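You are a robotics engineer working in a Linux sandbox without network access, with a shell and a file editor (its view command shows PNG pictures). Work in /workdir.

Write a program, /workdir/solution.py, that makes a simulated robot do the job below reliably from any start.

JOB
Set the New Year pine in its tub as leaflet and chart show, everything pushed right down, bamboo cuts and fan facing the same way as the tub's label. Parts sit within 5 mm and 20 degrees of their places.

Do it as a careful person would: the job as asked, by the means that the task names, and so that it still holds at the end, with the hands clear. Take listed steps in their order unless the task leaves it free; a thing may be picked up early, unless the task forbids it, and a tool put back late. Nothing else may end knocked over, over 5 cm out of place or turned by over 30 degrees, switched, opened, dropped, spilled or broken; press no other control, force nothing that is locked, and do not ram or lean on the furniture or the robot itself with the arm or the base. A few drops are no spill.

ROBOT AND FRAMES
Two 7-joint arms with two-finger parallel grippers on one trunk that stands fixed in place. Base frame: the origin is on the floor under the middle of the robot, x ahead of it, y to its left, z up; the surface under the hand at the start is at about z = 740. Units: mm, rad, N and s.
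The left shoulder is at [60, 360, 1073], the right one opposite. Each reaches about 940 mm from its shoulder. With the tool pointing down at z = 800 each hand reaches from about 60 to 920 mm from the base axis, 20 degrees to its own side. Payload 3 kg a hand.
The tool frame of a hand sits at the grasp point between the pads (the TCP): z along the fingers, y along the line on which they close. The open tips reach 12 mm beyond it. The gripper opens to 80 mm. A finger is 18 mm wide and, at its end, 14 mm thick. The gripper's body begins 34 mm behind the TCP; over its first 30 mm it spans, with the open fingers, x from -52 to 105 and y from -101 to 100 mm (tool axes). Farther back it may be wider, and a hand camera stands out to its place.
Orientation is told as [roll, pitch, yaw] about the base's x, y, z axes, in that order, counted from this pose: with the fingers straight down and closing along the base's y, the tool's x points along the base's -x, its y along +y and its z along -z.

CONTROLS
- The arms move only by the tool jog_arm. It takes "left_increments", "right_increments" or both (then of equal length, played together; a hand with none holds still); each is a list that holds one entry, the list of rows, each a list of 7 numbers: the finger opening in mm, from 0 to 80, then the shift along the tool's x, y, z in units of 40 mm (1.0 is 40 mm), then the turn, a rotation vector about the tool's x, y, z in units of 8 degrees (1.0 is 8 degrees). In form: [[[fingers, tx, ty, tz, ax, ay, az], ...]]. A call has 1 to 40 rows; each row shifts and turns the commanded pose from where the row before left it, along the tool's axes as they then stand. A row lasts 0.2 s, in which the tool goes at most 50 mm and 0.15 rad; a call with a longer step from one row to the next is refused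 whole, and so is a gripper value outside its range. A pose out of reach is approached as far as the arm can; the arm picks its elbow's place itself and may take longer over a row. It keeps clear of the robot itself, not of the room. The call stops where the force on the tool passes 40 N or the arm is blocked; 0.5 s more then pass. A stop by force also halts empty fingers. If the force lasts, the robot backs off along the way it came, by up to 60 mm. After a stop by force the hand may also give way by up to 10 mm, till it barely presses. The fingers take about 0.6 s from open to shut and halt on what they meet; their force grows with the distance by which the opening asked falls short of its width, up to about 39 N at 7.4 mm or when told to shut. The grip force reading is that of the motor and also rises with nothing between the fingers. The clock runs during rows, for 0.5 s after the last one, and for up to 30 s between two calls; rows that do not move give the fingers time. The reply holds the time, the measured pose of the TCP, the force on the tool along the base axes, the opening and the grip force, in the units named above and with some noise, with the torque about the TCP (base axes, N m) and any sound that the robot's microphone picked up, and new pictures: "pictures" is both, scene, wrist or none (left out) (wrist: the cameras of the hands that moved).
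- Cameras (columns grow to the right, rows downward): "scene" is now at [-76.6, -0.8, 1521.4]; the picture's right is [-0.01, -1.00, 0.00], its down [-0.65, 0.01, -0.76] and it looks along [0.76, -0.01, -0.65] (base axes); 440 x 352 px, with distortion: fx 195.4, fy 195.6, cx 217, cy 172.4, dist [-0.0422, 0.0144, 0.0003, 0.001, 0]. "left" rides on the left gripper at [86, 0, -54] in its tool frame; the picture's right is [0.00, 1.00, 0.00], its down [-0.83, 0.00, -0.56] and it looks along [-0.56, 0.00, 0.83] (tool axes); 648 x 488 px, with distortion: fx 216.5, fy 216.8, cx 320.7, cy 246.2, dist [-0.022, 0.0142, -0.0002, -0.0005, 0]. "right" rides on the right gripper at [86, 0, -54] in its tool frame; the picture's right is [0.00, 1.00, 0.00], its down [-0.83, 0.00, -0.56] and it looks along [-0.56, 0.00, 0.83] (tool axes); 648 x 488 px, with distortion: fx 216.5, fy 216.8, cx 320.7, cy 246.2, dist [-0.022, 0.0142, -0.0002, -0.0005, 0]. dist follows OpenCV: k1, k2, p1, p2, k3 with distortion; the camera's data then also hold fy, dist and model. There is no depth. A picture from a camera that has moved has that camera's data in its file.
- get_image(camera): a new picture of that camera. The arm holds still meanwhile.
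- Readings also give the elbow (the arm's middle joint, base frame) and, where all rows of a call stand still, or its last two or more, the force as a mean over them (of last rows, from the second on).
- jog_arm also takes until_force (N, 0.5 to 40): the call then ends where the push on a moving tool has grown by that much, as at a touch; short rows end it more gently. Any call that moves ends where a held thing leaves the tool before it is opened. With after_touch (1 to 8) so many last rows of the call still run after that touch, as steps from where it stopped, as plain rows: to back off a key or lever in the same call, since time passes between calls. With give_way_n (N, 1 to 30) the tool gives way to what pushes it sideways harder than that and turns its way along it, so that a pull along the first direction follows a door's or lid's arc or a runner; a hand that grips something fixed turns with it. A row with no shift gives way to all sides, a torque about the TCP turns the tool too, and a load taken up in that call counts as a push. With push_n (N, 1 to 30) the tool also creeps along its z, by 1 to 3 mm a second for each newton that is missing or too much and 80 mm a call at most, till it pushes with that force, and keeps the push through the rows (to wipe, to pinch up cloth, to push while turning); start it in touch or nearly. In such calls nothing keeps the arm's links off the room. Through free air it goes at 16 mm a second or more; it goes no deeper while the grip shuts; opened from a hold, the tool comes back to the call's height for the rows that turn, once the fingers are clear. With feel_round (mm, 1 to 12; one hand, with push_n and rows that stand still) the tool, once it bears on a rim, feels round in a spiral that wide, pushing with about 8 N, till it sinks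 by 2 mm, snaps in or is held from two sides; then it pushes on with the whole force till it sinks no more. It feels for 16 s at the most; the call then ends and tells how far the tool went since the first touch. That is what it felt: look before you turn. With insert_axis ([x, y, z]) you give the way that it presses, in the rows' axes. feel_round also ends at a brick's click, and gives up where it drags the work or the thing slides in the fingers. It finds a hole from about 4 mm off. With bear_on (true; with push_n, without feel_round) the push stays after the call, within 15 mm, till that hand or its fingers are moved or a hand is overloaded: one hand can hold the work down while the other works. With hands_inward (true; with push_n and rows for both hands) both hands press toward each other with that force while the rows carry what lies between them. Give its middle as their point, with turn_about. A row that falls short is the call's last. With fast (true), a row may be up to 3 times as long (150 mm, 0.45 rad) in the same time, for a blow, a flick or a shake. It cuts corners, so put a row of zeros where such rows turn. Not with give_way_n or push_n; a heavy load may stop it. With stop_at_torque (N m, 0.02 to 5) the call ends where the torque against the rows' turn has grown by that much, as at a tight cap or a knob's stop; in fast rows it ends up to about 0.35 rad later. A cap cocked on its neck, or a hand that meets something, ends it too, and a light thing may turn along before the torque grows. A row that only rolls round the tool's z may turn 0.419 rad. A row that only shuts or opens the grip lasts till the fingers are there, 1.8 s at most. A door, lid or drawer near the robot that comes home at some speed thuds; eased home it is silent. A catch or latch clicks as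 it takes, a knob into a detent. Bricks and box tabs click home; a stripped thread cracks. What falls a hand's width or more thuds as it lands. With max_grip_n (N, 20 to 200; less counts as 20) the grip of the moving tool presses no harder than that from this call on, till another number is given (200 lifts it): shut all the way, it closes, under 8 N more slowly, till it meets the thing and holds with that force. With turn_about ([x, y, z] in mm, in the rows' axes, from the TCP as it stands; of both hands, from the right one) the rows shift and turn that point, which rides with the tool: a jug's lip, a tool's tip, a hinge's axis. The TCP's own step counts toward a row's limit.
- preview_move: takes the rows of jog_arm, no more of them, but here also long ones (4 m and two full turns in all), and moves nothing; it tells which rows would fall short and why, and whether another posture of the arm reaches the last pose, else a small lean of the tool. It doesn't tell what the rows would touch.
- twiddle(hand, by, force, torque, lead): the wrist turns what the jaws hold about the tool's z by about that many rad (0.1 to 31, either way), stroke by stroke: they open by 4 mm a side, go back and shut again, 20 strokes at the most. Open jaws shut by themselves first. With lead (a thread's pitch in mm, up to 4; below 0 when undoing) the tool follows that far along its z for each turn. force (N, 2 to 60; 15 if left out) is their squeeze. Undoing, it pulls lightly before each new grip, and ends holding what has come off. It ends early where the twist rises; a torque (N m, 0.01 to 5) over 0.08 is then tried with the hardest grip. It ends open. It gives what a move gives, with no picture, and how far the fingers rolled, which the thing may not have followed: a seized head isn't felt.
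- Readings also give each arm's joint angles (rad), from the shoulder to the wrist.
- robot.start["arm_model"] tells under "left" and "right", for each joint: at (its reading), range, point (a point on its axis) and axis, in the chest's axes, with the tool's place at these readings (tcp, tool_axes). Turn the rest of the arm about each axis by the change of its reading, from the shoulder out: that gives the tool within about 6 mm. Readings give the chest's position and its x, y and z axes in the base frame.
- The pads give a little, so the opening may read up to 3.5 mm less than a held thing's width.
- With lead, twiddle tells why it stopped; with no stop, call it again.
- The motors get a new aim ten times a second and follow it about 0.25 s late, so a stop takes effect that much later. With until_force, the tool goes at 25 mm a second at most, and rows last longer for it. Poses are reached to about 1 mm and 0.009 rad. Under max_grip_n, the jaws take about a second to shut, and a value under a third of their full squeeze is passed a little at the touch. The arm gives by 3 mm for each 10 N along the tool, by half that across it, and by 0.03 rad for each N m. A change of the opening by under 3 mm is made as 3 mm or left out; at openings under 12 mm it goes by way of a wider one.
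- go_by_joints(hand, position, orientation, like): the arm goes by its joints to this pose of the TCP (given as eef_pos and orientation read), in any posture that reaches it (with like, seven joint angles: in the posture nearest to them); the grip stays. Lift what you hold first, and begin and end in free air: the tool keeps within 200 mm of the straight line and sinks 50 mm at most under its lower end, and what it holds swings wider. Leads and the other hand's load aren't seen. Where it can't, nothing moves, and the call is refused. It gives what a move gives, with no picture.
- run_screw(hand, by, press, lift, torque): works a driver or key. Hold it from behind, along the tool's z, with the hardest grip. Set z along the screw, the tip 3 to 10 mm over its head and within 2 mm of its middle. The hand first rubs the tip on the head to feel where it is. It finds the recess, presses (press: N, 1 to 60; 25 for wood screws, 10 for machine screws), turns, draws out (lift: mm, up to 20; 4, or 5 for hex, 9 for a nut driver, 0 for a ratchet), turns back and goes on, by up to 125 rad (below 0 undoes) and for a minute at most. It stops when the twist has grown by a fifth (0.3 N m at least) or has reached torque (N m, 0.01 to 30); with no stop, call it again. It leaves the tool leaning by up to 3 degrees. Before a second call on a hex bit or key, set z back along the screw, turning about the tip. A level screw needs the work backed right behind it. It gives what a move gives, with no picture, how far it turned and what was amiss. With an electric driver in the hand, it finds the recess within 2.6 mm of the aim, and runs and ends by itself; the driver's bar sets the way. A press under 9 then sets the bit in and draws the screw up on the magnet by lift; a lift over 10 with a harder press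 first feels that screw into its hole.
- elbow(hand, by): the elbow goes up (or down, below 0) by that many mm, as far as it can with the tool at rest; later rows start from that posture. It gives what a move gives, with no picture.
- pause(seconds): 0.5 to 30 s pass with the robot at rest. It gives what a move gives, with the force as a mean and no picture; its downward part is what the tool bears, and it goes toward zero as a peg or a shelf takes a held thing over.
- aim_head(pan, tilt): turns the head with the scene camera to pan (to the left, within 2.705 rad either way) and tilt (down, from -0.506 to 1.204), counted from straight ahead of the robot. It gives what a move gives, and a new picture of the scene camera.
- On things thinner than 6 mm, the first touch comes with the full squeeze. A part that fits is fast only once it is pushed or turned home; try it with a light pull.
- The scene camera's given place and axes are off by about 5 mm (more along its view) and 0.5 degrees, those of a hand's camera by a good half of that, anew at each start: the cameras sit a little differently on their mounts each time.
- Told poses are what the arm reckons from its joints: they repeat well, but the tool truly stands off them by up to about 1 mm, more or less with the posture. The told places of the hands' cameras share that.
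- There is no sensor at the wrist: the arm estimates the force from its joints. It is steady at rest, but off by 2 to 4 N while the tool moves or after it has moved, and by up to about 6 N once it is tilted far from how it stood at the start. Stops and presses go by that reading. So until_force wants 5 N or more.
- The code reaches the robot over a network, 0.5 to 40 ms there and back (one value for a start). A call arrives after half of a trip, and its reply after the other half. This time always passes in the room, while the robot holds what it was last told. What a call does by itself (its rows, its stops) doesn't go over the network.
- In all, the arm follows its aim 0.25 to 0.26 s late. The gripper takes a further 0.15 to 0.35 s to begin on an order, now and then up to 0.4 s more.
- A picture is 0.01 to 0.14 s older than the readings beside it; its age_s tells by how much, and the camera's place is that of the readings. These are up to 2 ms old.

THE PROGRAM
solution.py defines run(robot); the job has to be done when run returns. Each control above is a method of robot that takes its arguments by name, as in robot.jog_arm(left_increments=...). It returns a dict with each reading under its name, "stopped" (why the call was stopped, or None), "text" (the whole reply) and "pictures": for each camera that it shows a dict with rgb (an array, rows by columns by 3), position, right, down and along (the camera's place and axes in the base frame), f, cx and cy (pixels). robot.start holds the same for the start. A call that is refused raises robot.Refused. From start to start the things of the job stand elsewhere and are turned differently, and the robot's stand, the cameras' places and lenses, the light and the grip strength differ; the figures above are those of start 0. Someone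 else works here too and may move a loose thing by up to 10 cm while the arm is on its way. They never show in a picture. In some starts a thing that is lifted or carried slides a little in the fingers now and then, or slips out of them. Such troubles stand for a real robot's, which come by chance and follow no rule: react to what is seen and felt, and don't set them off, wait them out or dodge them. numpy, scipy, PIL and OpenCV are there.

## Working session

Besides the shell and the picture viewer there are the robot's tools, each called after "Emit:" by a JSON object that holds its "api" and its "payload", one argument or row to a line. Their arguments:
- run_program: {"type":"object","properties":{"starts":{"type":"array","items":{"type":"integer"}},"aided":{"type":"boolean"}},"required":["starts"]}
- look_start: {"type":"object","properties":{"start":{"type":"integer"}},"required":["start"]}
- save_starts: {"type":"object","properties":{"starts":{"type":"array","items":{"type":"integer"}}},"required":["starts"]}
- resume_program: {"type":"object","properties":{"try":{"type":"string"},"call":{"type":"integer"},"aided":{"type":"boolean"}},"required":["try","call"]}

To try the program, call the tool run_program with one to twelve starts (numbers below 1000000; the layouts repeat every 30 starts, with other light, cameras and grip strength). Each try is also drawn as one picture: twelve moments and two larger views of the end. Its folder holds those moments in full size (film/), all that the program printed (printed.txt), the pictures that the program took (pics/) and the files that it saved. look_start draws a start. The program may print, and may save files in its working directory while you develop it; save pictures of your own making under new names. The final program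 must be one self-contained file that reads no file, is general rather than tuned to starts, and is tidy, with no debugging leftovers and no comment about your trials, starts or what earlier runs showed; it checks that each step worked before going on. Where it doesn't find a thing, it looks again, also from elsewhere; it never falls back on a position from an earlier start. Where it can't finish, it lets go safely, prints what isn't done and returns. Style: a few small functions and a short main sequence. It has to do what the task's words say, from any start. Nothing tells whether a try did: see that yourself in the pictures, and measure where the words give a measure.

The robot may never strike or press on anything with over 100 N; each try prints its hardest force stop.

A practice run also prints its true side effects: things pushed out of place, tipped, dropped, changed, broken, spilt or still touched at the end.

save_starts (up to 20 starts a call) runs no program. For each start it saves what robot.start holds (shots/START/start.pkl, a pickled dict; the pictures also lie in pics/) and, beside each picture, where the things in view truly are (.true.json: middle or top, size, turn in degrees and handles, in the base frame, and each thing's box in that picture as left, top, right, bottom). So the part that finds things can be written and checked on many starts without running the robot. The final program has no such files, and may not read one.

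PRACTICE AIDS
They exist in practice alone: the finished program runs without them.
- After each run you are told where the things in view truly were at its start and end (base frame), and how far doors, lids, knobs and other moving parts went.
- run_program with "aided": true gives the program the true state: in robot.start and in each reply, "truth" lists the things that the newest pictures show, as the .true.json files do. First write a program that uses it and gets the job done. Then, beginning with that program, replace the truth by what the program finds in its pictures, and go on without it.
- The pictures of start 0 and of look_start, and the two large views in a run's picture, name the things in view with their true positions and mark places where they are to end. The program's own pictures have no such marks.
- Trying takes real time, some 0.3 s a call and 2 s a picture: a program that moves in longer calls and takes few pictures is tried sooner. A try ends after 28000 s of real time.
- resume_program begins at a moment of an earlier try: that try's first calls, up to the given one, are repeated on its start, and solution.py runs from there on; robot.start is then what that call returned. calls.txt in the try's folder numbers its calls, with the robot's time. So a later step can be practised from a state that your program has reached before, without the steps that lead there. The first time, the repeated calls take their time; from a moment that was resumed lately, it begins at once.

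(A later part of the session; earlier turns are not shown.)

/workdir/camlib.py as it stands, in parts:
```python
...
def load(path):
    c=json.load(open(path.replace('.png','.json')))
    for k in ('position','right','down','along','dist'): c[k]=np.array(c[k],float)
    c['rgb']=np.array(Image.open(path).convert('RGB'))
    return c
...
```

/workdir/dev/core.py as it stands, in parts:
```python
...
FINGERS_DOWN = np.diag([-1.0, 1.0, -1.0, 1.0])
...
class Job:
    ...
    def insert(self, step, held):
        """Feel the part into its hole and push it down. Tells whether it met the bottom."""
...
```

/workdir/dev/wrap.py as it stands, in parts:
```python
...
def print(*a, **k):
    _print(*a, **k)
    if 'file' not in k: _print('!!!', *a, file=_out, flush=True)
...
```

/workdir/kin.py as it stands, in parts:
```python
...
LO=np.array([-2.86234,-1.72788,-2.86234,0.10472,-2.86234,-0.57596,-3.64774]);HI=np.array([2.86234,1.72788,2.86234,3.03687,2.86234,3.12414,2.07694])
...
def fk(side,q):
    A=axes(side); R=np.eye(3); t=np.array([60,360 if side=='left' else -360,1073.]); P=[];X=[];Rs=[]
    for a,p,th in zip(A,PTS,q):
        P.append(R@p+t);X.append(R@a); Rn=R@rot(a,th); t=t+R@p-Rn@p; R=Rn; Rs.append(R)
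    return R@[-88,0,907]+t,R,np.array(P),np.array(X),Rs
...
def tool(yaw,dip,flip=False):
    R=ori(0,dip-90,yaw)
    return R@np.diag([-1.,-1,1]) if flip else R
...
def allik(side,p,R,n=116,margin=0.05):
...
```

```bash
cd /workdir; cat dev/wrap.py; cat dev/build.sh; cat dev/rp.py dev/r1.py
```

```text
# ======================= dev wrapper
import pickle, time, traceback
np.set_printoptions(suppress=True, precision=2, linewidth=220)
_LOG, _EV, _S = [], [], dict(n=0, pics=0, step=None, truth={})
_out = open('dev.txt', 'w')
def _p(*a): print(*a, file=_out, flush=True)
class _Proxy:
    def __init__(s, robot): s._r, s.start, s.Refused = robot, robot.start, robot.Refused; s._note('start', {}, robot.start)
    def _note(s, name, kw, r):
        T = r.get('truth') or []
        for t in T: _S['truth'][t['name']] = t
        _S['pines'] = [t for t in T if t['name'] == 'pine sprig'] or _S.get('pines')
        _LOG.append(dict(n=_S['n'], call=name, step=_S['step'], truth=T, **{k: v for k, v in r.items() if k.startswith(('left_', 'right_', 'clock', 'stopped'))}))
        side = 'left' if 'left_increments' in kw else 'right'
        if r.get('stopped') and 'as much as was asked' not in r['stopped']: _p('   ', _S['n'], 'STOP', r['stopped'][:90], r.get(side + '_wrist_force'))
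        for l in r.get('text', '').split('\n'):
            if 'sound' in l.lower() or 'heard' in l.lower() or 'thud' in l.lower(): _p('   ', _S['n'], 'SOUND', l)
    def __getattr__(s, name):
        def call(**kw):
            _S['n'] += 1
            r = getattr(s._r, name)(**kw); _S['pics'] += len(r.get('pictures') or {}); s._note(name, kw, r); return r
        return call
_init = View.__init__
def _vinit(self, picture, pose): _init(self, picture, pose); self.n = _S['pics']
View.__init__ = _vinit
def _pack(a):
    if isinstance(a, View): return dict(view=a.n, pose=a.pose, focal=a.focal, centre=a.centre, dist=a.dist)
    if isinstance(a, (Part, Step)): return dict(kind=type(a).__name__, name=a.name if isinstance(a, Part) else STEPS.index(a))
    if isinstance(a, (list, tuple)): return [_pack(b) for b in a]
    if isinstance(a, np.ndarray) and a.size > 1000: return None
    return a
def _true(part, near):
    if not _S['truth']: return None
    L = _S['pines'] if part is PINE else [_S['truth'].get(part.name)]
    return min(L, key=lambda t: norm(t['centre'] - near)) if L and L[0] else None
def _yaw(p): return np.degrees(np.arctan2(p[1, 0], p[0, 0]))
def _cmp(part, pose):
    c = placed(pose, (0, 0, part.length / 2)); t = _true(part, c)
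    s = f'foot {pose[:3,3]} lean {np.degrees(pose[:2,2])} yaw {_yaw(pose):.1f}'
    return s + (f" | mid-true {c-t['centre']} tilt {t['tilt']} yaw {t['yaw']+90}" if t else '')
def _tub(p):
    t = _S['truth'].get('straw tub')
    return np.r_[p[:3, 3], _yaw(p)] - (np.r_[t['centre'][:2], 840, t['yaw'] + 90] if t else 0)
def _spy(name, show, owner=None):
    f = getattr(owner, name) if owner else globals()[name]
    def g(*a, **k):
        t0 = time.process_time(); r = f(*a, **k)
        if not owner: _EV.append(dict(f=name, n=_S['n'], step=_S['step'], args=_pack(a), kw=k, result=_pack(r), truth=dict(_S['truth']), pines=_S.get('pines')))
        s = show(r, *a)
        if s is not None: _p('   ', _S['n'], name, s, f'({time.process_time()-t0:.1f}s)' if time.process_time() - t0 > 1.5 and not owner else '')
        return r
    setattr(owner, name, g) if owner else globals().__setitem__(name, g)
_spy('spot_tub', lambda r, *a: _tub(r))
_spy('fit_tub', lambda r, *a: f'{_tub(r[0])} {r[2]} ' + (f'{r[1][:3,3]}' if len(a[3]) > 4 else f'{len(a[2])} holes'))
_spy('spot_part', lambda r, *a: r if r is not None else 'None')
_spy('resemblance', lambda r, *a: f'{r.max():.2f}')
_spy('fit_shaft', lambda r, *a: f'{_cmp(a[1], r[0])} {r[1]}')
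_spy('faced', lambda r, *a: f'{_yaw(r):.1f}' if a[1].radius != 6 else None)
def _held(r, job, step, *a):
    hand = job.hands[step.side]; nominal = upright((0, 0, step.part.length - step.below), step.pick) @ tool_at((-step.back, 0, 0), 0, step.dip)
    d = upright((0, 0, 0), -step.pick) @ nominal @ r
    return f'foot off {d[:3,3]} lean {np.degrees(d[:2,2])} gap {hand.gap}'
_spy('pick', _held, Job); _spy('measure', _held, Job)
_steps, _jog = Hand.steps, Hand.jog
def _hsteps(self, way, pace):
    _S['way'] = way; return _steps(self, way, pace)
Hand.steps = _hsteps
def _hjog(self, steps, **k):
    way = _S.pop('way', None)
    if PREVIEW and way and 'until_force' not in k and len(steps) > 3:
        r = self.robot.preview_move(**{self.side + '_increments': [[[float(v) for v in (self.opening, *t)] for t in steps[:40]]]})
        if r['text'][:60] not in _S.setdefault('seen', set()) or 'short' in r['text'][:200]: _p('    PREVIEW', {a: b for a, b in r.items() if a != 'truth'})
        _S['seen'].add(r['text'][:60])
    r = _jog(self, steps, **k)
    if way and not r['stopped'] and 'until_force' not in k and norm((self.pose - way[-1])[:3, 3]) > 3: _p('   ', _S['n'], 'SHORT', self.side, (self.pose - way[-1])[:3, 3], way[-1][:3, 3], self.joints)
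    if _S.get('ins'):
        job, step, held = _S['ins']; d = inv(job.seat(step.hole)) @ self.pose @ held
        _p('   ', _S['n'], 'touch' if r['stopped'] else 'free', d[:3, 3], np.degrees(d[:2, 2]), _LOG[-1][self.side + '_wrist_force'])
    return r
Hand.jog = _hjog
PREVIEW = False
_insert = Job.insert
def _jinsert(self, step, held, *a, **k):
    _S['ins'] = (self, step, held)
    try: return _insert(self, step, held, *a, **k)
    finally: _S['ins'] = None
Job.insert = _jinsert
_carry = Job.carry_out
def _jcarry(self, step):
    _S['step'] = STEPS.index(step); _p('=====', _S['step'], step.part.name, step.side, _LOG[-1].get('clock'))
    r = _carry(self, step); t = _S['truth'].get('straw tub')
    if t:
        seat = placed(upright((*t['centre'][:2], 790), t['yaw'] + 90), (*HOLES[step.hole][:2], step.part.length / 2)); q = _true(step.part, seat)
        _p('    END', q['centre'] - seat, 'tilt', q['tilt'], 'yaw', q['yaw'] - t['yaw'], q['foot_top_z'], 'tub', t['centre'][:2], t['yaw'] + 90)
    return r
Job.carry_out = _jcarry
_print = print
def print(*a, **k):
    _print(*a, **k)
    if 'file' not in k: _print('!!!', *a, file=_out, flush=True)
_run = run
def run(robot):
    try: _run(_Proxy(robot))
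    except Exception: print(traceback.format_exc()[-900:])
    finally: pickle.dump((_LOG, _EV), open('log.pkl', 'wb'))
cd /workdir && cat dev/core.py dev/wrap.py $1 > solution.py && python -m py_compile solution.py
import json,sys,glob,pickle,time; sys.path.insert(0,'/workdir/dev')
from core import *
import core
from PIL import Image
np.set_printoptions(suppress=True,precision=2,linewidth=220)
PARTS={s.part.name:s.part for s in STEPS}
def unpack(a,run):
    if isinstance(a,dict) and 'view' in a:
        F=sorted(glob.glob(f"{run}/pics/*.png"),key=lambda f:int(f.split('/')[-1].split('_')[0]))[2:]
        if '013_' in run:
            k=min(range(1,len(F)),key=lambda k:norm(json.load(open(F[k][:-3]+'json'))['position']-a['pose'][:3,3])+abs(k-a['view']*len(F)/275)); f=F[k]
        else: f=F[a['view']]
        v=View(dict(rgb=np.array(Image.open(f).convert('RGB')),f=a['focal'][0],fy=a['focal'][1],cx=a['centre'][0],cy=a['centre'][1],dist=a['dist']),a['pose']); v.file=f; return v
    if isinstance(a,dict) and 'kind' in a: return PARTS[a['name']] if a['kind']=='Part' else STEPS[a['name']]
    if isinstance(a,list): return [unpack(b,run) for b in a]
    return a
def events(run,f,step=None):
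    return [e for e in pickle.load(open(run+'/log.pkl','rb'))[1] if e['f']==f and (step is None or e['step'] in step)]
def yaw(p): return np.degrees(np.arctan2(p[1,0],p[0,0]))
def true(e,part,near):
    L=e['pines'] if part.name=='pine sprig' else [e['truth'][part.name]]
    return min(L,key=lambda t:norm(t['centre']-near))
def crop(w,a,S,size,pts=()):
    c=a-np.array(size)/2; M=np.array([[S,0,-c[0]*S],[0,S,-c[1]*S]]); im=cv2.warpAffine(w.rgb,M,(size[0]*S,size[1]*S),flags=cv2.INTER_CUBIC).clip(0,255).astype(np.uint8)
    for P,col in pts:
        for p in P: cv2.circle(im,tuple(((p-c)*S).round().astype(int)),1,col,-1)
    return np.ascontiguousarray(im[::-1,::-1])
from rp import *
run=sys.argv[1]; rows=[[],[]]
for e in events(run,'fit_shaft',[0,1,3,6]):
    V,part,pose,span,pv,sp=unpack(e['args'],run)
    if span[0]: continue
    p=e['result'][0]
    for r,w in zip(rows,V):
        r.append(crop(w,w.project(placed(p,6*UP)),8,(40,50),[(w.project(placed(p,silhouette(w,part,p,*span)[0])),(0,255,255))]))
cv2.imwrite('v.png',np.vstack([np.hstack(r) for r in rows])[...,::-1])
```

```bash
cd /workdir; ls runs | tail -8; grep -n "=====" runs/014_start9/dev.txt; awk '/===== 1/,0' runs/014_start9/dev.txt | grep -v PREVIEW | cut -c1-220; grep -n go_by runs/014_start2/calls.txt | head; cat runs/014_start2/calls.txt | head -5
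```

```text
011_start9
012_start13
012_start14
012_start8
013_start1
014_start10
014_start2
014_start9
7:===== 0 tall bamboo left 62.4
23:===== 1 short bamboo left 121.2
===== 1 short bamboo left 121.2
    88 resemblance 0.84 
    88 spot_part [772.   279.   748.66] 
    95 fit_shaft foot [771.2  279.63 748.66] lean [-0.71  0.11] yaw 0.0 | mid-true [-0.07 -0.18  1.15] tilt 0 yaw 0.0 [0.91 0.93] 
    95 faced -0.5 
    101 pick foot off [0.84 0.65 1.08] lean [0.06 0.  ] gap 28.7 
    109 fit_shaft foot [542.64 149.97 770.78] lean [0.99 0.24] yaw 7.9 | mid-true [-0.59 -1.59  1.26] tilt 1 yaw 8.0 [0.9 1. ] 
    111 measure foot off [-0.85 -0.09  1.38] lean [0.91 0.04] gap 28.7 
    113 SHORT left [-194.7   150.56   -1.21] [ 733.9   -98.86 1050.21] [-1.44 -0.55  2.07  1.8   2.86 -0.57 -1.97]
    113 fit_tub [ 1.38 -0.71  0.66 -0.35] [0.94] 8 holes 
    113 fit_tub [ 1.69 -0.69  0.66 -0.35] [1.] 1 holes 
    115 SHORT left [-233.74   80.48   35.59] [ 784.14  -31.88 1010.21] [-1.49 -0.57  2.1   1.76  2.87 -0.57 -1.98]
    115 free [-163.79  183.2   105.61] [0.06 0.45] [-0.4, -0.5, 1.1]
    117 SHORT left [-216.24   75.88   43.19] [784.14 -31.88 997.21] [-1.57 -0.61  2.16  1.7   2.88 -0.57 -1.97]
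    117 free [-149.95  169.07  100.28] [-0.28  1.03] [1.5, -0.3, 1.1]
    123 free [-89.09 102.73  63.5 ] [-2.13  4.56] [-0.7, -1.6, 0.8]
    124 free [-88.63 102.77  56.83] [-2.23  4.59] [-0.3, 0.0, 2.1]
    126 SHORT left [-130.55   50.74   -1.91] [785.45 -31.14 997.21] [-1.92 -0.83  2.4   1.35  2.85 -0.57 -1.89]
    126 free [-81.28  95.83  56.02] [-2.22  4.55] [0.1, -1.5, 0.1]
    130 touch [-70.7   83.7   51.32] [-2.38  5.58] [-0.6, 1.2, 3.1]
    131 free [-70.4   83.31  56.41] [-2.25  5.63] [0.3, 0.8, -0.1]
    133 SHORT left [-112.44   49.23   -1.91] [782.84 -32.63 997.21] [-1.97 -0.86  2.44  1.28  2.84 -0.58 -1.88]
    133 free [-69.33  82.97  56.28] [-2.21  5.55] [0.3, -0.9, 1.1]
    136 free [-60.32  74.21  54.49] [-2.95  6.39] [-0.9, -0.2, 1.9]
    137 free [-60.21  73.8   56.89] [-2.95  6.39] [1.9, 0.8, 1.0]
    139 SHORT left [-101.7    45.38   -1.61] [783.4  -30.58 997.21] [-2.   -0.88  2.45  1.24  2.84 -0.57 -1.87]
    139 free [-59.01  72.4   57.1 ] [-2.74  6.86] [-0.7, 1.8, 0.8]
    142 free [-50.78  66.68  55.06] [-3.23  7.  ] [-0.2, -0.5, 0.9]
    143 free [-51.09  65.39  57.3 ] [-3.07  7.48] [0.4, -0.7, 2.6]
    145 SHORT left [-93.39  46.89  -2.91] [784.89 -33.19 997.21] [-2.03 -0.9   2.46  1.2   2.84 -0.57 -1.87]
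    145 free [-50.17  64.98  56.1 ] [-3.07  7.48] [0.6, -0.7, 2.6]
    148 free [-40.8   57.03  54.05] [-3.75  8.22] [-1.0, -1.5, 2.2]
    149 free [-41.17  57.58  56.65] [-3.75  8.22] [-1.3, -0.4, 0.5]
    151 SHORT left [-17.71  70.08 -55.31] [ 719.11  -57.78 1050.21] [-2.05 -0.93  2.47  1.15  2.83 -0.58 -1.86]
    151 free [-40.49  56.96  57.15] [-3.75  8.22] [0.0, -2.4, -0.5]
    153 SHORT left [ 161.22 -135.68   92.25] [539.48 149.98 919.55] [-2.05 -0.89  2.47  1.17  2.82 -0.57 -1.87]
    159 fit_shaft foot [726.81   0.63 865.51] lean [-7.8   5.23] yaw 19.1 | mid-true [-0.15 -1.    1.63] tilt 10 yaw 19.0 [0.39 0.88] 
    160 SHORT left [ -1.6    0.7  -19.85] [ 700.7    14.3  1049.55] [-2.05 -0.85  2.48  1.18  2.81 -0.58 -1.89]
!!! short bamboo: its foot could not be measured
!!! Traceback (most recent call last):
  File "solution.py", line 658, in run
    try: _run(_Proxy(robot))
         ~~~~^^^^^^^^^^^^^^^
  File "solution.py", line 553, in run
    job.carry_out(step)
    ~~~~~~~~~~~~~^^^^^^
  File "solution.py", line 646, in _jcarry
    r = _carry(self, step); t = _S['truth'].get('straw tub')
  File "solution.py", line 535, in carry_out
    return self.plant(step, attempt)
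           ~~~~~~~~~~^^^^^^^^^^^^^^^
  File "solution.py", line 520, in plant
    held = self.measure(step, held)
  File "solution.py", line 602, in g
    t0 = time.process_time(); r = f(*a, **k)
                                  ~^^^^^^^^^
  File "solution.py", line 479, in measure
    raise Setback('its foot could not be measured')
<run_path>.Setback: its foot could not be measured

24:24 36.3 s go_by_joints
37:37 60.5 s go_by_joints
128:128 184.3 s go_by_joints
1 1.2 s jog_arm
2 1.2 s preview_move
3 3.7 s jog_arm
4 3.7 s preview_move
5 5.0 s jog_arm
```

```bash
cd /workdir; cat kin.py; cat > dev/q.py <<'E'
import pickle,sys,numpy as np
sys.path.insert(0,'/workdir/dev')
from core import *
np.set_printoptions(suppress=True,precision=2,linewidth=220)
L=pickle.load(open(sys.argv[1]+'/log.pkl','rb'))[0]; side=sys.argv[2]; a,b=map(int,sys.argv[3:5])
last=None
for e in L:
    if not a<=e['n']<=b or side+'_eef_pos' not in e: continue
    q=np.array(e[side+'_joint angles'])
    if last is not None and abs(q-last).max()<float(sys.argv[5]) : continue
    last=q
    R=Rotation.from_euler('xyz',e[side+'_orientation']).as_matrix()@FINGERS_DOWN[:3,:3]; z=R[:,2]
    print(e['n'],e['call'][:3],e['step'],np.round(e[side+'_eef_pos']).astype(int),'yaw %.0f dip %.0f'%(np.degrees(np.arctan2(-R[0,1],R[1,1])),-np.degrees(np.arcsin(z[2]))),q)
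E
python dev/q.py runs/014_start9 left 0 115 0.1; python -c "
import pickle,glob
s=pickle.load(open(glob.glob('shots/*/start.pkl')[0],'rb'))
for j in s['arm_model']['left'].items(): print(j)
"
```

```text
import numpy as np
from scipy.spatial.transform import Rotation as Rot
LO=np.array([-2.86234,-1.72788,-2.86234,0.10472,-2.86234,-0.57596,-3.64774]);HI=np.array([2.86234,1.72788,2.86234,3.03687,2.86234,3.12414,2.07694])
R0=np.diag([-1.,1,-1])
def ori(roll=0,pitch=0,yaw=0): return Rot.from_euler('xyz',[roll,pitch,yaw],degrees=True).as_matrix()@R0
def rot(a,t):
    K=np.array([[0,-a[2],a[1]],[a[2],0,-a[0]],[-a[1],a[0],0]]); return np.eye(3)+np.sin(t)*K+(1-np.cos(t))*K@K
# zero posture: arm straight up, tool up
PTS=np.array([[0,0,0],[0,0,0],[0,0,316],[82.5,0,316],[0,0,700],[0,0,700],[-88,0,700]],float)
def axes(side):
    s=-1 if side=='left' else 1
    return np.array([[0,0,s],[0,1,0],[0,0,s],[0,1,0],[0,0,s],[0,1,0],[0,0,s]],float)
def fk(side,q):
    A=axes(side); R=np.eye(3); t=np.array([60,360 if side=='left' else -360,1073.]); P=[];X=[];Rs=[]
    for a,p,th in zip(A,PTS,q):
        P.append(R@p+t);X.append(R@a); Rn=R@rot(a,th); t=t+R@p-Rn@p; R=Rn; Rs.append(R)
    return R@[-88,0,907]+t,R,np.array(P),np.array(X),Rs
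def ik(side,p,R,q0,it=60,bias=None):
    q=np.array(q0,float)
    for i in range(it):
        t,Rt,P,X,_=fk(side,q)
        e=np.r_[(p-t)/300,Rot.from_matrix(R@Rt.T).as_rotvec()]
        if np.linalg.norm(e)<1e-4 and (bias is None or i>it-10): return q
        J=np.vstack([np.cross(X,t-P).T/300,X.T])
        Ji=J.T@np.linalg.inv(J@J.T+1e-4*np.eye(6))
        d=Ji@e
        if bias is not None and i<it-12: d+=(np.eye(7)-Ji@J)@(bias-q)*0.3
        d*=min(1,0.3/np.abs(d).max()); q=np.clip(q+d,LO,HI)
    return None
if __name__=='__main__':
    for side,q,p in [('left',[0.094,-0.168,0.063,2.3,0.012,1.011,0.148],[539.6,283.5,1057.0]),('right',[0.175,-0.026,0.117,2.075,0.003,1.093,0.29],[577.7,-203.8,1079.9]),('left',[-1.033,0.14,1.065,2.351,-2.107,0.133,2.04],[598.1,281.1,973.5]),('right',[0.656,-0.408,-0.276,2.257,0.709,1.058,-1.478],[479.8,-102.1,1223.])]:
        t,R,P,X,_=fk(side,q); print((t-p).round(1),np.degrees(Rot.from_matrix(R@R0.T).as_euler('xyz')).round(1),P[3].round())
def tool(yaw,dip,flip=False):
    R=ori(0,dip-90,yaw)
    return R@np.diag([-1.,-1,1]) if flip else R
def Ry(t):
    c,s,o,z=np.cos(t),np.sin(t),np.ones_like(t),np.zeros_like(t); return np.stack([np.stack([c,z,s],-1),np.stack([z,o,z],-1),np.stack([-s,z,c],-1)],-2)
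def Rz(t):
    c,s,o,z=np.cos(t),np.sin(t),np.ones_like(t),np.zeros_like(t); return np.stack([np.stack([c,-s,z],-1),np.stack([s,c,z],-1),np.stack([z,z,o],-1)],-2)
def wrap(a): return (a+np.pi)%(2*np.pi)-np.pi
def allik(side,p,R,n=116,margin=0.05):
    s=-1 if side=='left' else 1
    S=np.array([60,-360*s,1073.]); q7=np.linspace(LO[6],HI[6],n)
    R6=R@Rz(-s*q7); W=np.array(p)-207*R[:,2]+88*R6[:,:,0]; v=W-S; d=np.linalg.norm(v,axis=1)
    a,b=np.hypot(82.5,316),np.hypot(82.5,384); out=[]
    with np.errstate(invalid='ignore'):
        q4=np.arctan2(82.5,316)+np.arctan2(82.5,384)+np.arccos((d*d-a*a-b*b)/(2*a*b))
        v4=Ry(-q4)@np.array([82.5,0,316])+[-82.5,0,384]
        v6=np.einsum('nij,ni->nj',R6,v)
        for sg in (1,-1):
            q6=wrap(np.arctan2(-v6[:,0],v6[:,2])+sg*np.arccos(v4[:,2]/np.hypot(v6[:,0],v6[:,2])))
            R5=R6@Ry(-q6); v5=np.einsum('nij,ni->nj',R5,v)
            t5=wrap(np.arctan2(v4[:,1],v4[:,0])-np.arctan2(v5[:,1],v5[:,0]))
            R3=R5@Rz(-t5)@Ry(-q4)
            q2=np.arccos(R3[:,2,2]); t1=np.arctan2(R3[:,1,2],R3[:,0,2]); t3=np.arctan2(R3[:,2,1],-R3[:,2,0])
            out.append(np.stack([s*t1,q2,s*t3,q4,s*t5,q6,q7],1))
            out.append(np.stack([s*wrap(t1+np.pi),-q2,s*wrap(t3+np.pi),q4,s*t5,q6,q7],1))
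    Q=np.vstack(out); return Q[((Q>LO+margin)&(Q<HI-margin)).all(1)]
0 sta None [ 499  186 1155] yaw -0 dip 90 [ 0.21 -0.28  0.15  2.15  0.04  1.26  0.34]
3 jog None [ 450  330 1155] yaw -0 dip 90 [ 0.11 -0.53 -0.03  2.38 -0.01  1.29  0.09]
5 jog None [ 450  329 1170] yaw -15 dip 65 [ 0.18 -0.79 -0.12  2.65 -0.01  0.85 -0.17]
13 jog None [ 742   -2 1018] yaw -50 dip 55 [ 0.47  0.53  0.01  1.66  0.53  0.44 -0.81]
15 jog None [741 -15 978] yaw -25 dip 88 [ 0.66  0.86 -0.27  1.03  0.21  1.24 -0.01]
17 jog None [ 735  -38 1020] yaw 30 dip 55 [ 1.15  0.83 -0.76  1.33 -0.03  0.88  1.19]
19 jog None [660 -24 992] yaw -0 dip 45 [ 1.4   0.59 -0.9   1.98 -0.32  0.14  1.04]
20 jog None [ 659  -25 1100] yaw -0 dip 45 [ 1.5   0.41 -0.98  1.92 -0.33  0.35  0.93]
22 jog None [ 449  329 1098] yaw -0 dip 45 [ 2.84  0.88 -2.54  2.96  1.01  0.3  -0.59]
23 go_ None [ 450  330 1170] yaw -15 dip 65 [ 0.27 -0.81 -0.2   2.65 -0.1   0.85 -0.11]
39 jog 0 [ 548  358 1018] yaw -13 dip 65 [ 0.38 -0.26 -0.39  2.65  0.03  0.32 -0.27]
41 jog 0 [ 550  279 1018] yaw -0 dip 65 [ 0.2  -0.22 -0.05  2.62 -0.24  0.31  0.36]
43 jog 0 [ 547  202 1019] yaw 13 dip 65 [ 0.13 -0.16  0.2   2.52 -0.46  0.45  0.94]
44 jog 0 [ 547  202 1081] yaw 12 dip 65 [ 0.17 -0.27  0.18  2.46 -0.33  0.6   0.81]
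46 jog 0 [ 683  385 1086] yaw -15 dip 57 [ 0.23  0.02 -0.27  2.2   0.44  0.41 -0.66]
48 jog 0 [ 687  326 1087] yaw -15 dip 57 [ 0.28  0.03 -0.23  2.2   0.33  0.37 -0.47]
50 jog 0 [ 715  432 1087] yaw -15 dip 57 [ 0.15  0.13 -0.28  2.05  0.53  0.48 -0.79]
52 jog 0 [ 723  372 1042] yaw -16 dip 56 [ 0.2   0.2  -0.2   2.09  0.59  0.33 -0.78]
54 jog 0 [766 361 996] yaw -16 dip 56 [ 0.17  0.38 -0.15  1.94  0.65  0.3  -0.81]
58 jog 0 [ 543  150 1018] yaw -0 dip 57 [-0.29 -0.18  0.68  2.56 -0.53  0.21  0.9 ]
66 jog 0 [ 542  150 1148] yaw -0 dip 57 [-0.02 -0.38  0.44  2.43 -0.14  0.54  0.54]
68 jog 0 [ 726   28 1146] yaw 15 dip 56 [-0.05  0.48  0.76  1.48 -0.91  1.05  1.21]
70 jog 0 [ 805    3 1108] yaw 15 dip 56 [ 0.14  0.82  0.68  1.03 -1.02  1.15  1.12]
74 jog 0 [ 804    2 1038] yaw 15 dip 56 [ 0.13  0.84  0.63  1.16 -1.06  1.01  1.22]
76 jog 0 [ 772   -6 1087] yaw 15 dip 56 [ 0.11  0.72  0.66  1.25 -1.    1.06  1.23]
78 jog 0 [ 704  -25 1118] yaw 15 dip 56 [ 0.09  0.52  0.7   1.47 -0.94  1.06  1.31]
80 jog 0 [ 449  330 1119] yaw 14 dip 56 [-0.05 -0.82  0.18  2.86 -0.14  0.55  0.46]
82 jog 0 [ 451  330 1170] yaw -15 dip 65 [ 0.23 -0.79 -0.16  2.65 -0.06  0.85 -0.13]
84 jog 1 [ 547  359 1018] yaw -12 dip 65 [ 0.31 -0.26 -0.33  2.65  0.04  0.31 -0.28]
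86 jog 1 [ 550  280 1019] yaw 0 dip 65 [ 0.15 -0.22 -0.    2.62 -0.2   0.32  0.33]
88 jog 1 [ 547  202 1018] yaw 12 dip 65 [ 0.07 -0.17  0.26  2.52 -0.45  0.43  0.92]
89 jog 1 [ 547  202 1080] yaw 13 dip 65 [ 0.12 -0.27  0.23  2.46 -0.3   0.6   0.8 ]
91 jog 1 [ 680  291 1061] yaw -8 dip 45 [-0.18  0.07  0.33  2.37  0.18 -0.07 -0.2 ]
93 jog 1 [691 236 989] yaw -8 dip 45 [ 0.39  0.27 -0.17  2.32  0.14 -0.23 -0.05]
95 jog 1 [706 344 990] yaw -8 dip 45 [-0.38  0.29  0.36  2.3  -0.25 -0.21  0.05]
97 jog 1 [722 287 945] yaw -8 dip 44 [ 0.02  0.42  0.08  2.24 -0.05 -0.32 -0.02]
99 jog 1 [764 280 898] yaw -8 dip 44 [ 0.05  0.62  0.06  2.05 -0.04 -0.32 -0.03]
103 jog 1 [540 151 920] yaw -0 dip 45 [-1.31 -0.7   1.97  2.31  2.34  0.04 -1.38]
111 jog 1 [ 540  151 1050] yaw -0 dip 45 [-1.29 -0.14  1.97  2.22  2.14 -0.43 -1.57]
113 jog 1 [ 539   52 1049] yaw 8 dip 44 [-1.44 -0.55  2.07  1.8   2.86 -0.57 -1.97]
('at', [-0.65171, -0.40701, -0.07767, 2.43613, -0.03456, 1.10968, -0.70738])
('range', [[-2.86234, 2.86234], [-1.72788, 1.72788], [-2.86234, 2.86234], [0.10472, 3.03687], [-2.86234, 2.86234], [-0.57596, 3.12414], [-3.64774, 2.07694]])
('point', [[60.0, 360.0, 0.0], [60.0, 360.0, 0.0], [-39.5, 284.1, 290.2], [16.7, 335.0, 322.7], [304.1, 584.7, 226.4], [304.1, 584.7, 226.4], [371.2, 642.1, 119.6]])
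('axis', [[0.0, 0.0, -1.0], [-0.6065, 0.7951, 0.0], [0.3148, 0.2401, -0.9183], [-0.6614, 0.7494, -0.0307], [-0.6811, -0.5828, 0.4432], [-0.6501, 0.7598, 0.0002], [-0.0014, -0.0015, 1.0]])
('slides', [False, False, False, False, False, False, False])
('tcp', [371.3, 642.3, 19.6])
('tool_axes', [[-1.0, -0.0004, -0.0014], [-0.0004, 1.0, 0.0015], [0.0014, 0.0015, -1.0]])
```

```bash
cd /workdir; python dev/q.py runs/014_start2 left 85 460 0.25; grep go_by runs/014_start2/calls.txt | tr '\n' ';'
```

```text
86 jog 1 [ 551  356 1013] yaw -13 dip 65 [-0.14 -0.23  0.17  2.63  0.37  0.33 -0.52]
88 jog 1 [ 554  279 1014] yaw -0 dip 65 [-0.29 -0.22  0.48  2.62  0.07  0.29  0.14]
90 jog 1 [ 552  202 1014] yaw 13 dip 65 [-0.47 -0.2   0.8   2.52 -0.21  0.4   0.76]
93 jog 1 [ 679  292 1062] yaw -8 dip 45 [-0.58  0.08  0.63  2.36 -0.36 -0.07  0.26]
95 jog 1 [692 236 989] yaw -8 dip 45 [ 0.6   0.31 -0.54  2.26 -0.7  -0.24  0.76]
97 jog 1 [706 344 989] yaw -8 dip 45 [-0.22  0.31  0.07  2.19 -1.03 -0.22  0.8 ]
99 jog 1 [720 287 945] yaw -7 dip 44 [ 0.36  0.46 -0.4   2.18 -0.69 -0.35  0.69]
105 jog 1 [541 149 965] yaw 0 dip 45 [ 0.18  0.01  0.17  2.45 -1.82  0.26  2.09]
112 jog 1 [ 541  148 1051] yaw 0 dip 45 [ 0.2  -0.2   0.15  2.52 -1.27  0.24  1.53]
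114 jog 1 [ 670  -34 1049] yaw -38 dip 45 [-0.02  0.43  0.56  1.95 -0.7   0.06  0.42]
116 jog 1 [ 752  -42 1010] yaw -39 dip 45 [ 0.01  0.71  0.55  1.63 -0.68  0.14  0.28]
125 jog 1 [ 666   29 1060] yaw -39 dip 45 [-0.37  0.37  0.84  2.09 -0.58  0.04  0.22]
127 jog 1 [ 448  329 1090] yaw -39 dip 45 [-2.34  1.14  2.11  2.91 -0.83  0.48 -0.17]
128 go_ 1 [ 450  330 1170] yaw -15 dip 65 [ 0.27 -0.81 -0.19  2.65 -0.09  0.85 -0.12]
131 jog 2 [ 552  357 1013] yaw -13 dip 65 [ 0.38 -0.24 -0.39  2.65  0.04  0.29 -0.29]
133 jog 2 [ 554  279 1013] yaw 0 dip 65 [ 0.2  -0.2  -0.06  2.61 -0.25  0.31  0.37]
135 jog 2 [ 552  202 1014] yaw 12 dip 65 [ 0.14 -0.14  0.18  2.51 -0.47  0.44  0.94]
138 jog 2 [ 695  244 1061] yaw -30 dip 52 [ 0.25  0.11 -0.04  2.16  0.74  0.3  -0.97]
146 jog 2 [767 202 948] yaw -29 dip 52 [ 0.24  0.51  0.04  1.87  0.92  0.17 -1.1 ]
150 jog 2 [542 149 970] yaw 0 dip 52 [-1.1  -0.34  1.53  2.64 -0.25 -0.08  0.79]
158 jog 2 [ 542  149 1100] yaw 0 dip 52 [-0.32 -0.4   0.76  2.55 -0.05  0.29  0.52]
160 jog 2 [ 777   73 1101] yaw -60 dip 51 [ 0.46  0.47 -0.17  1.51  0.76  0.77 -1.19]
171 jog 2 [ 721   83 1068] yaw -60 dip 52 [ 0.46  0.33 -0.12  1.8   0.82  0.64 -1.28]
173 jog 2 [ 450  331 1088] yaw -60 dip 51 [ 0.18 -0.66 -0.29  2.75  0.6   0.81 -1.51]
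175 jog 2 [ 450  330 1170] yaw -15 dip 65 [-0.21 -0.8   0.21  2.64  0.35  0.9  -0.45]
198 jog 3 [492  -5 942] yaw -70 dip 55 [ 0.49  0.15  0.27  2.36  1.23  0.24 -1.64]
200 jog 3 [ 451  329 1090] yaw -70 dip 55 [ 0.01 -0.57 -0.14  2.66  0.63  0.99 -1.67]
202 jog 3 [ 450  331 1170] yaw -15 dip 65 [-0.34 -0.83  0.32  2.63  0.46  0.93 -0.54]
242 jog 4 [491  -6 942] yaw -70 dip 55 [ 0.29  0.16  0.47  2.36  1.19  0.21 -1.61]
244 jog 4 [ 450  330 1091] yaw -70 dip 55 [-0.14 -0.57 -0.01  2.65  0.71  1.05 -1.73]
246 jog 4 [ 450  330 1169] yaw -15 dip 65 [-0.47 -0.87  0.42  2.63  0.58  0.97 -0.62]
266 jog 5 [ 652   80 1064] yaw -56 dip 47 [-0.17  0.16  0.63  2.11  0.88  0.35 -1.3 ]
274 jog 5 [704   8 973] yaw -56 dip 47 [ 0.02  0.55  0.55  1.87  0.67  0.15 -1.19]
279 jog 5 [541 149 954] yaw -0 dip 47 [-1.32 -0.37  1.95  2.64  0.56 -0.27  0.16]
287 jog 5 [ 542  149 1084] yaw -0 dip 47 [-0.68 -0.6   1.22  2.57  0.72  0.19 -0.01]
289 jog 5 [ 842   94 1084] yaw -87 dip 46 [ 0.12  0.95  0.14  0.75  0.65  1.29 -1.46]
291 jog 5 [ 802   21 1044] yaw -87 dip 47 [ 0.2   0.82  0.17  1.07  0.68  1.07 -1.49]
302 jog 5 [ 449  329 1089] yaw -87 dip 47 [-0.25 -0.43  0.01  2.54  0.78  1.3  -2.08]
304 jog 5 [ 450  330 1171] yaw -15 dip 65 [-0.56 -0.89  0.48  2.61  0.65  1.03 -0.68]
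306 jog 6 [ 551  357 1013] yaw -13 dip 65 [-0.68 -0.28  0.74  2.6   0.71  0.39 -0.76]
308 jog 6 [ 554  280 1013] yaw 0 dip 65 [-0.83 -0.36  1.07  2.58  0.58  0.36 -0.23]
310 jog 6 [ 552  201 1012] yaw 13 dip 65 [-0.95 -0.51  1.35  2.5   0.54  0.46  0.22]
313 jog 6 [ 529  223 1060] yaw 0 dip 45 [-0.5  -0.45  0.98  2.73  0.74 -0.04 -0.17]
315 jog 6 [549 166 912] yaw 0 dip 45 [-1.65 -0.46  2.18  2.66  0.27 -0.44  0.43]
317 jog 6 [550 266 914] yaw -0 dip 45 [-1.98 -0.33  2.23  2.77  0.01 -0.57  0.37]
325 jog 6 [530 220 922] yaw 0 dip 45 [-1.67 -0.34  2.11  2.78  0.22 -0.52  0.35]
327 jog 6 [ 462  218 1060] yaw 0 dip 45 [-0.34 -0.73  0.99  2.87  1.03  0.12 -0.27]
328 jog 6 [ 450  329 1090] yaw 0 dip 45 [-0.26 -0.84  0.57  2.97  0.97  0.23 -0.56]
330 jog 6 [ 450  330 1170] yaw -15 dip 65 [-0.46 -0.86  0.41  2.62  0.56  0.97 -0.61]
332 jog 6 [ 531  366 1044] yaw -14 dip 65 [-0.51 -0.39  0.52  2.64  0.65  0.49 -0.75]
334 jog 6 [ 534  289 1042] yaw -1 dip 65 [-0.58 -0.43  0.79  2.63  0.53  0.45 -0.24]
336 jog 6 [ 532  211 1043] yaw 11 dip 65 [-0.73 -0.53  1.1   2.55  0.48  0.51  0.22]
339 jog 6 [ 530  222 1060] yaw -0 dip 45 [-0.47 -0.44  0.93  2.75  0.59 -0.04 -0.07]
341 jog 6 [549 167 913] yaw -0 dip 45 [-1.62 -0.47  2.14  2.67  0.19 -0.44  0.5 ]
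343 jog 6 [549 266 913] yaw -0 dip 45 [-1.98 -0.33  2.23  2.77  0.   -0.58  0.38]
347 jog 6 [577 220 875] yaw 1 dip 45 [-1.95 -0.58  2.27  2.62 -0.05 -0.57  0.63]
351 jog 6 [534 220 918] yaw 0 dip 45 [-1.62 -0.4   2.03  2.77  0.08 -0.51  0.49]
353 jog 6 [ 464  218 1060] yaw 1 dip 45 [-0.24 -0.67  0.84  2.91  0.65  0.05  0.01]
354 jog 6 [ 449  330 1090] yaw 0 dip 45 [-0.14 -0.81  0.41  3.01  0.66  0.16 -0.34]
356 jog 6 [ 450  330 1170] yaw -15 dip 65 [-0.24 -0.81  0.25  2.64  0.38  0.9  -0.47]
358 jog 6 [ 512  357 1073] yaw -12 dip 65 [-0.26 -0.48  0.27  2.68  0.42  0.54 -0.53]
360 jog 6 [ 514  279 1074] yaw -0 dip 65 [-0.35 -0.51  0.57  2.66  0.37  0.51 -0.07]
362 jog 6 [ 512  202 1073] yaw 13 dip 65 [-0.49 -0.54  0.87  2.56  0.3   0.59  0.39]
365 jog 6 [ 529  219 1060] yaw -0 dip 45 [-0.42 -0.43  0.83  2.77  0.29 -0.06  0.18]
367 jog 6 [550 164 913] yaw 0 dip 45 [-1.54 -0.53  2.03  2.66  0.03 -0.42  0.68]
369 jog 6 [549 262 913] yaw 0 dip 45 [-1.91 -0.36  2.15  2.77 -0.04 -0.57  0.45]
377 jog 6 [530 220 926] yaw 0 dip 45 [-1.57 -0.38  1.98  2.79  0.1  -0.51  0.46]
379 jog 6 [ 460  218 1060] yaw 0 dip 45 [-0.22 -0.67  0.83  2.93  0.65  0.03  0.01]
380 jog 6 [ 450  331 1090] yaw -0 dip 45 [-0.1  -0.8   0.36  3.02  0.6   0.12 -0.31]
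382 jog 6 [ 450  329 1170] yaw -15 dip 65 [-0.22 -0.81  0.23  2.64  0.36  0.9  -0.46]
384 jog 6 [ 551  367 1014] yaw -14 dip 65 [-0.2  -0.23  0.21  2.62  0.43  0.34 -0.61]
386 jog 6 [ 554  289 1013] yaw -1 dip 65 [-0.34 -0.23  0.52  2.63  0.15  0.28  0.03]
388 jog 6 [ 553  211 1013] yaw 11 dip 65 [-0.57 -0.24  0.9   2.54 -0.09  0.38  0.62]
391 jog 6 [ 529  223 1060] yaw 0 dip 45 [-0.41 -0.43  0.75  2.78  0.03 -0.05  0.38]
393 jog 6 [550 166 912] yaw -0 dip 45 [-1.52 -0.56  1.97  2.67 -0.1  -0.44  0.79]
395 jog 6 [549 264 915] yaw -0 dip 45 [-1.92 -0.35  2.16  2.77 -0.04 -0.58  0.43]
402 jog 6 [533 218 918] yaw 0 dip 45 [-1.61 -0.41  2.01  2.78  0.06 -0.51  0.52]
404 jog 6 [ 462  217 1060] yaw 1 dip 45 [-0.25 -0.68  0.85  2.92  0.65  0.05  0.03]
405 jog 6 [ 450  330 1090] yaw 1 dip 45 [-0.13 -0.81  0.39  3.02  0.61  0.14 -0.29]
407 jog 6 [ 451  330 1170] yaw -15 dip 65 [-0.21 -0.81  0.22  2.64  0.36  0.89 -0.45]
409 jog 6 [ 531  357 1043] yaw -13 dip 65 [-0.21 -0.35  0.24  2.66  0.4   0.43 -0.53]
411 jog 6 [ 534  279 1043] yaw 0 dip 65 [-0.33 -0.36  0.54  2.65  0.24  0.39  0.02]
413 jog 6 [ 532  202 1043] yaw 13 dip 65 [-0.52 -0.39  0.9   2.55  0.13  0.48  0.51]
416 jog 6 [ 529  221 1061] yaw 0 dip 45 [-0.41 -0.43  0.78  2.78  0.14 -0.06  0.3 ]
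418 jog 6 [550 168 911] yaw 0 dip 45 [-1.54 -0.55  2.    2.67 -0.04 -0.43  0.74]
420 jog 6 [550 265 915] yaw 0 dip 45 [-1.92 -0.35  2.16  2.77 -0.04 -0.57  0.43]
430 jog 6 [ 463  220 1060] yaw 0 dip 45 [-0.29 -0.69  0.93  2.88  0.91  0.08 -0.19]
431 jog 6 [ 450  330 1090] yaw -0 dip 45 [-0.2  -0.82  0.5   2.99  0.86  0.19 -0.49]
433 jog 6 [ 450  330 1170] yaw -15 dip 65 [-0.38 -0.84  0.35  2.63  0.5   0.94 -0.56]
24 36.3 s go_by_joints;37 60.5 s go_by_joints;128 184.3 s go_by_joints;
```

```bash
cd /workdir; python dev/q.py runs/013_start1 left 0 460 0.1 | awk '$3==6'; cat > t8.py <<'E'
from kin import *
np.set_printoptions(suppress=True,precision=2,linewidth=200)
def show(name,side,p,yaw,dip):
    Q=allik(side,p,tool(yaw,dip),n=400,margin=0.0)
    m=np.minimum(Q-LO,HI-Q).min(1)
    out=[]
    for lab,sel in (('unfl',abs(Q[:,4])<1.0),('mid+',(Q[:,4]>=1.0)&(Q[:,4]<2)),('mid-',(Q[:,4]<=-1.0)&(Q[:,4]>-2)),('fl+',Q[:,4]>=2),('fl-',Q[:,4]<=-2)):
        sel=sel&(abs(Q[:,2])<2.3)
        if sel.any():
            k=np.where(sel,m,-9).argmax(); E=fk(side,Q[k])[2][3]; out.append(f'    {lab} m={m[k]:.2f} {Q[k]} elbow {E.round()}')
    print(name,p,yaw,dip); print('\n'.join(out))
if __name__=='__main__':
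    show('fan close','left',[550,166,912],0,45); show('fan close','left',[550,275,912],0,45)
    show('fan grasp','left',[624,220,822],0,45)
    show('fan station','left',[539,150,844],0,45)
    show('fan seat','left',[680,0,864],0,45)
    show('fan seat','left',[690,-50,864],35,45)
    show('fan seat','left',[690,40,864],-35,45)
E
python t8.py
```

```text
162 jog 6 [ 548  356 1019] yaw -13 dip 65 [ 0.62 -0.3  -0.66  2.64 -0.21  0.33 -0.1 ]
163 jog 6 [ 551  278 1019] yaw 0 dip 65 [ 0.47 -0.23 -0.33  2.61 -0.38  0.34  0.47]
164 jog 6 [ 548  201 1019] yaw 12 dip 65 [ 0.42 -0.16 -0.1   2.51 -0.55  0.47  0.99]
165 jog 6 [ 548  200 1080] yaw 12 dip 65 [ 0.45 -0.26 -0.09  2.45 -0.45  0.62  0.89]
166 jog 6 [ 529  222 1060] yaw 0 dip 45 [ 0.14 -0.32  0.02  2.65 -1.26  0.11  1.39]
167 jog 6 [549 167 912] yaw 0 dip 45 [ 2.   -1.17 -1.64  2.55 -2.24  1.18  1.7 ]
168 jog 6 [549 277 912] yaw -0 dip 45 [ 1.64 -1.17 -1.65  2.64 -2.31  0.96  1.53]
169 jog 6 [577 219 867] yaw -0 dip 44 [ 1.93 -1.22 -1.78  2.5  -2.41  1.06  1.65]
170 jog 6 [622 221 822] yaw 0 dip 45 [ 2.05 -1.3  -1.9   2.33 -2.49  1.01  1.64]
172 jog 6 [622 220 864] yaw 0 dip 45 [ 2.   -1.25 -1.81  2.36 -2.39  1.02  1.6 ]
173 jog 6 [538 151 844] yaw 0 dip 45 [ 2.14 -1.16 -1.82  2.52 -2.39  1.17  1.85]
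176 jog 6 [539 151 974] yaw 0 dip 45 [ 1.96 -1.11 -1.46  2.56 -2.05  1.19  1.67]
177 jog 6 [607  69 977] yaw 1 dip 46 [ 2.33 -1.1  -1.59  2.24 -2.02  1.23  1.65]
178 jog 6 [678  24 938] yaw 1 dip 46 [ 2.59 -1.19 -1.76  1.93 -2.08  1.19  1.6 ]
181 jog 6 [678  25 864] yaw 1 dip 46 [ 2.63 -1.28 -1.86  1.9  -2.21  1.15  1.67]
183 jog 6 [637  25 907] yaw 1 dip 46 [ 2.56 -1.19 -1.77  2.06 -2.14  1.22  1.7 ]
184 jog 6 [ 567   23 1060] yaw 1 dip 46 [ 2.39 -1.03 -1.41  2.21 -1.83  1.37  1.63]
185 jog 6 [ 451  331 1170] yaw -15 dip 65 [ 1.41 -1.48 -0.81  2.55 -1.14  1.53  0.66]
186 go_ 6 [ 450  330 1170] yaw -15 dip 65 [ 0.27 -0.8  -0.19  2.65 -0.1   0.85 -0.11]
fan close [550, 166, 912] 0 45
    unfl m=0.15 [ 1.59  0.53 -1.12  2.66 -0.   -0.43  0.7 ] elbow [ 130.  168. 1328.]
    fl+ m=0.66 [ 1.89  0.89 -1.24  2.37  2.19  0.21 -1.12] elbow [  51.   87. 1252.]
    fl- m=0.43 [-1.15  1.27  1.51  2.56 -2.28  1.24  1.65] elbow [ 259.  604. 1161.]
fan close [550, 275, 912] 0 45
    fl+ m=0.52 [ 1.8   0.86 -1.37  2.51  2.34  0.4  -1.45] elbow [  81.   98. 1267.]
    fl- m=0.42 [-1.47  0.99  1.49  2.61 -2.28  0.84  1.65] elbow [ 169.  618. 1241.]
fan grasp [624, 220, 822] 0 45
    fl+ m=0.45 [ 1.61  1.27 -1.14  2.2   2.41  0.49 -1.17] elbow [ 122.   45. 1133.]
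    fl- m=0.40 [-1.06  1.24  1.22  2.31 -2.46  0.97  1.68] elbow [ 277.  592. 1150.]
fan station [539, 150, 844] 0 45
    unfl m=0.02 [ 1.47  0.74 -0.93  2.61 -0.   -0.55  0.87] elbow [ 150.  117. 1272.]
    fl+ m=0.53 [ 1.93  1.2  -1.15  2.35  2.33  0.35 -0.96] elbow [  22.   47. 1157.]
    fl- m=0.38 [ 1.13  0.42 -0.7   2.29 -2.48  0.21 -3.26] elbow [ 187.  213. 1335.]
fan seat [680, 0, 864] 0 45
    unfl m=0.58 [ 1.39  1.02 -0.81  1.84  1.   -0.    0.05] elbow [ 171.   76. 1191.]
    mid+ m=0.64 [ 1.45  1.08 -0.88  1.81  1.2   0.07 -0.08] elbow [ 159.   66. 1175.]
    mid- m=0.34 [ 1.11  0.8  -0.72  1.84 -1.    0.    1.73] elbow [ 229.  142. 1248.]
    fl+ m=0.15 [ 1.02  1.01 -0.47  1.25  2.7  -0.42 -1.91] elbow [ 252.  118. 1180.]
    fl- m=0.42 [-0.45  1.31  1.28  1.86 -2.24  1.17  1.66] elbow [ 375.  425. 1131.]
fan seat [690, -50, 864] 35 45
    unfl m=0.60 [ 1.38  1.13 -0.93  1.5   0.04  0.67  1.47] elbow [ 182.   71. 1162.]
    mid+ m=0.06 [ 1.59  1.67 -1.46  1.43  1.01  0.93  1.02] elbow [ 136.   45. 1032.]
    mid- m=0.09 [ 0.68  0.84  0.03  1.43 -1.04  0.95  1.99] elbow [ 284.  174. 1221.]
    fl- m=0.14 [-0.08  1.56  1.47  1.44 -2.27  1.78  1.93] elbow [ 382.  303. 1069.]
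fan seat [690, 40, 864] -35 45
    unfl m=0.24 [ 0.18  0.71  0.3   2.03 -0.   -0.34 -0.28] elbow [ 318.  288. 1260.]
    mid+ m=0.09 [-0.17  0.95  0.93  1.85  1.   -0.49 -1.55] elbow [ 353.  342. 1216.]
    mid- m=0.09 [ 0.68  0.79 -0.46  1.85 -1.01 -0.49  1.  ] elbow [ 297.  214. 1244.]
    fl+ m=0.80 [ 0.97  0.73 -0.47  1.77  2.06  0.24 -1.85] elbow [ 241.  162. 1259.]
    fl- m=0.76 [-0.39  0.97  0.84  1.77 -2.06  0.23  1.32] elbow [ 353.  415. 1207.]
```

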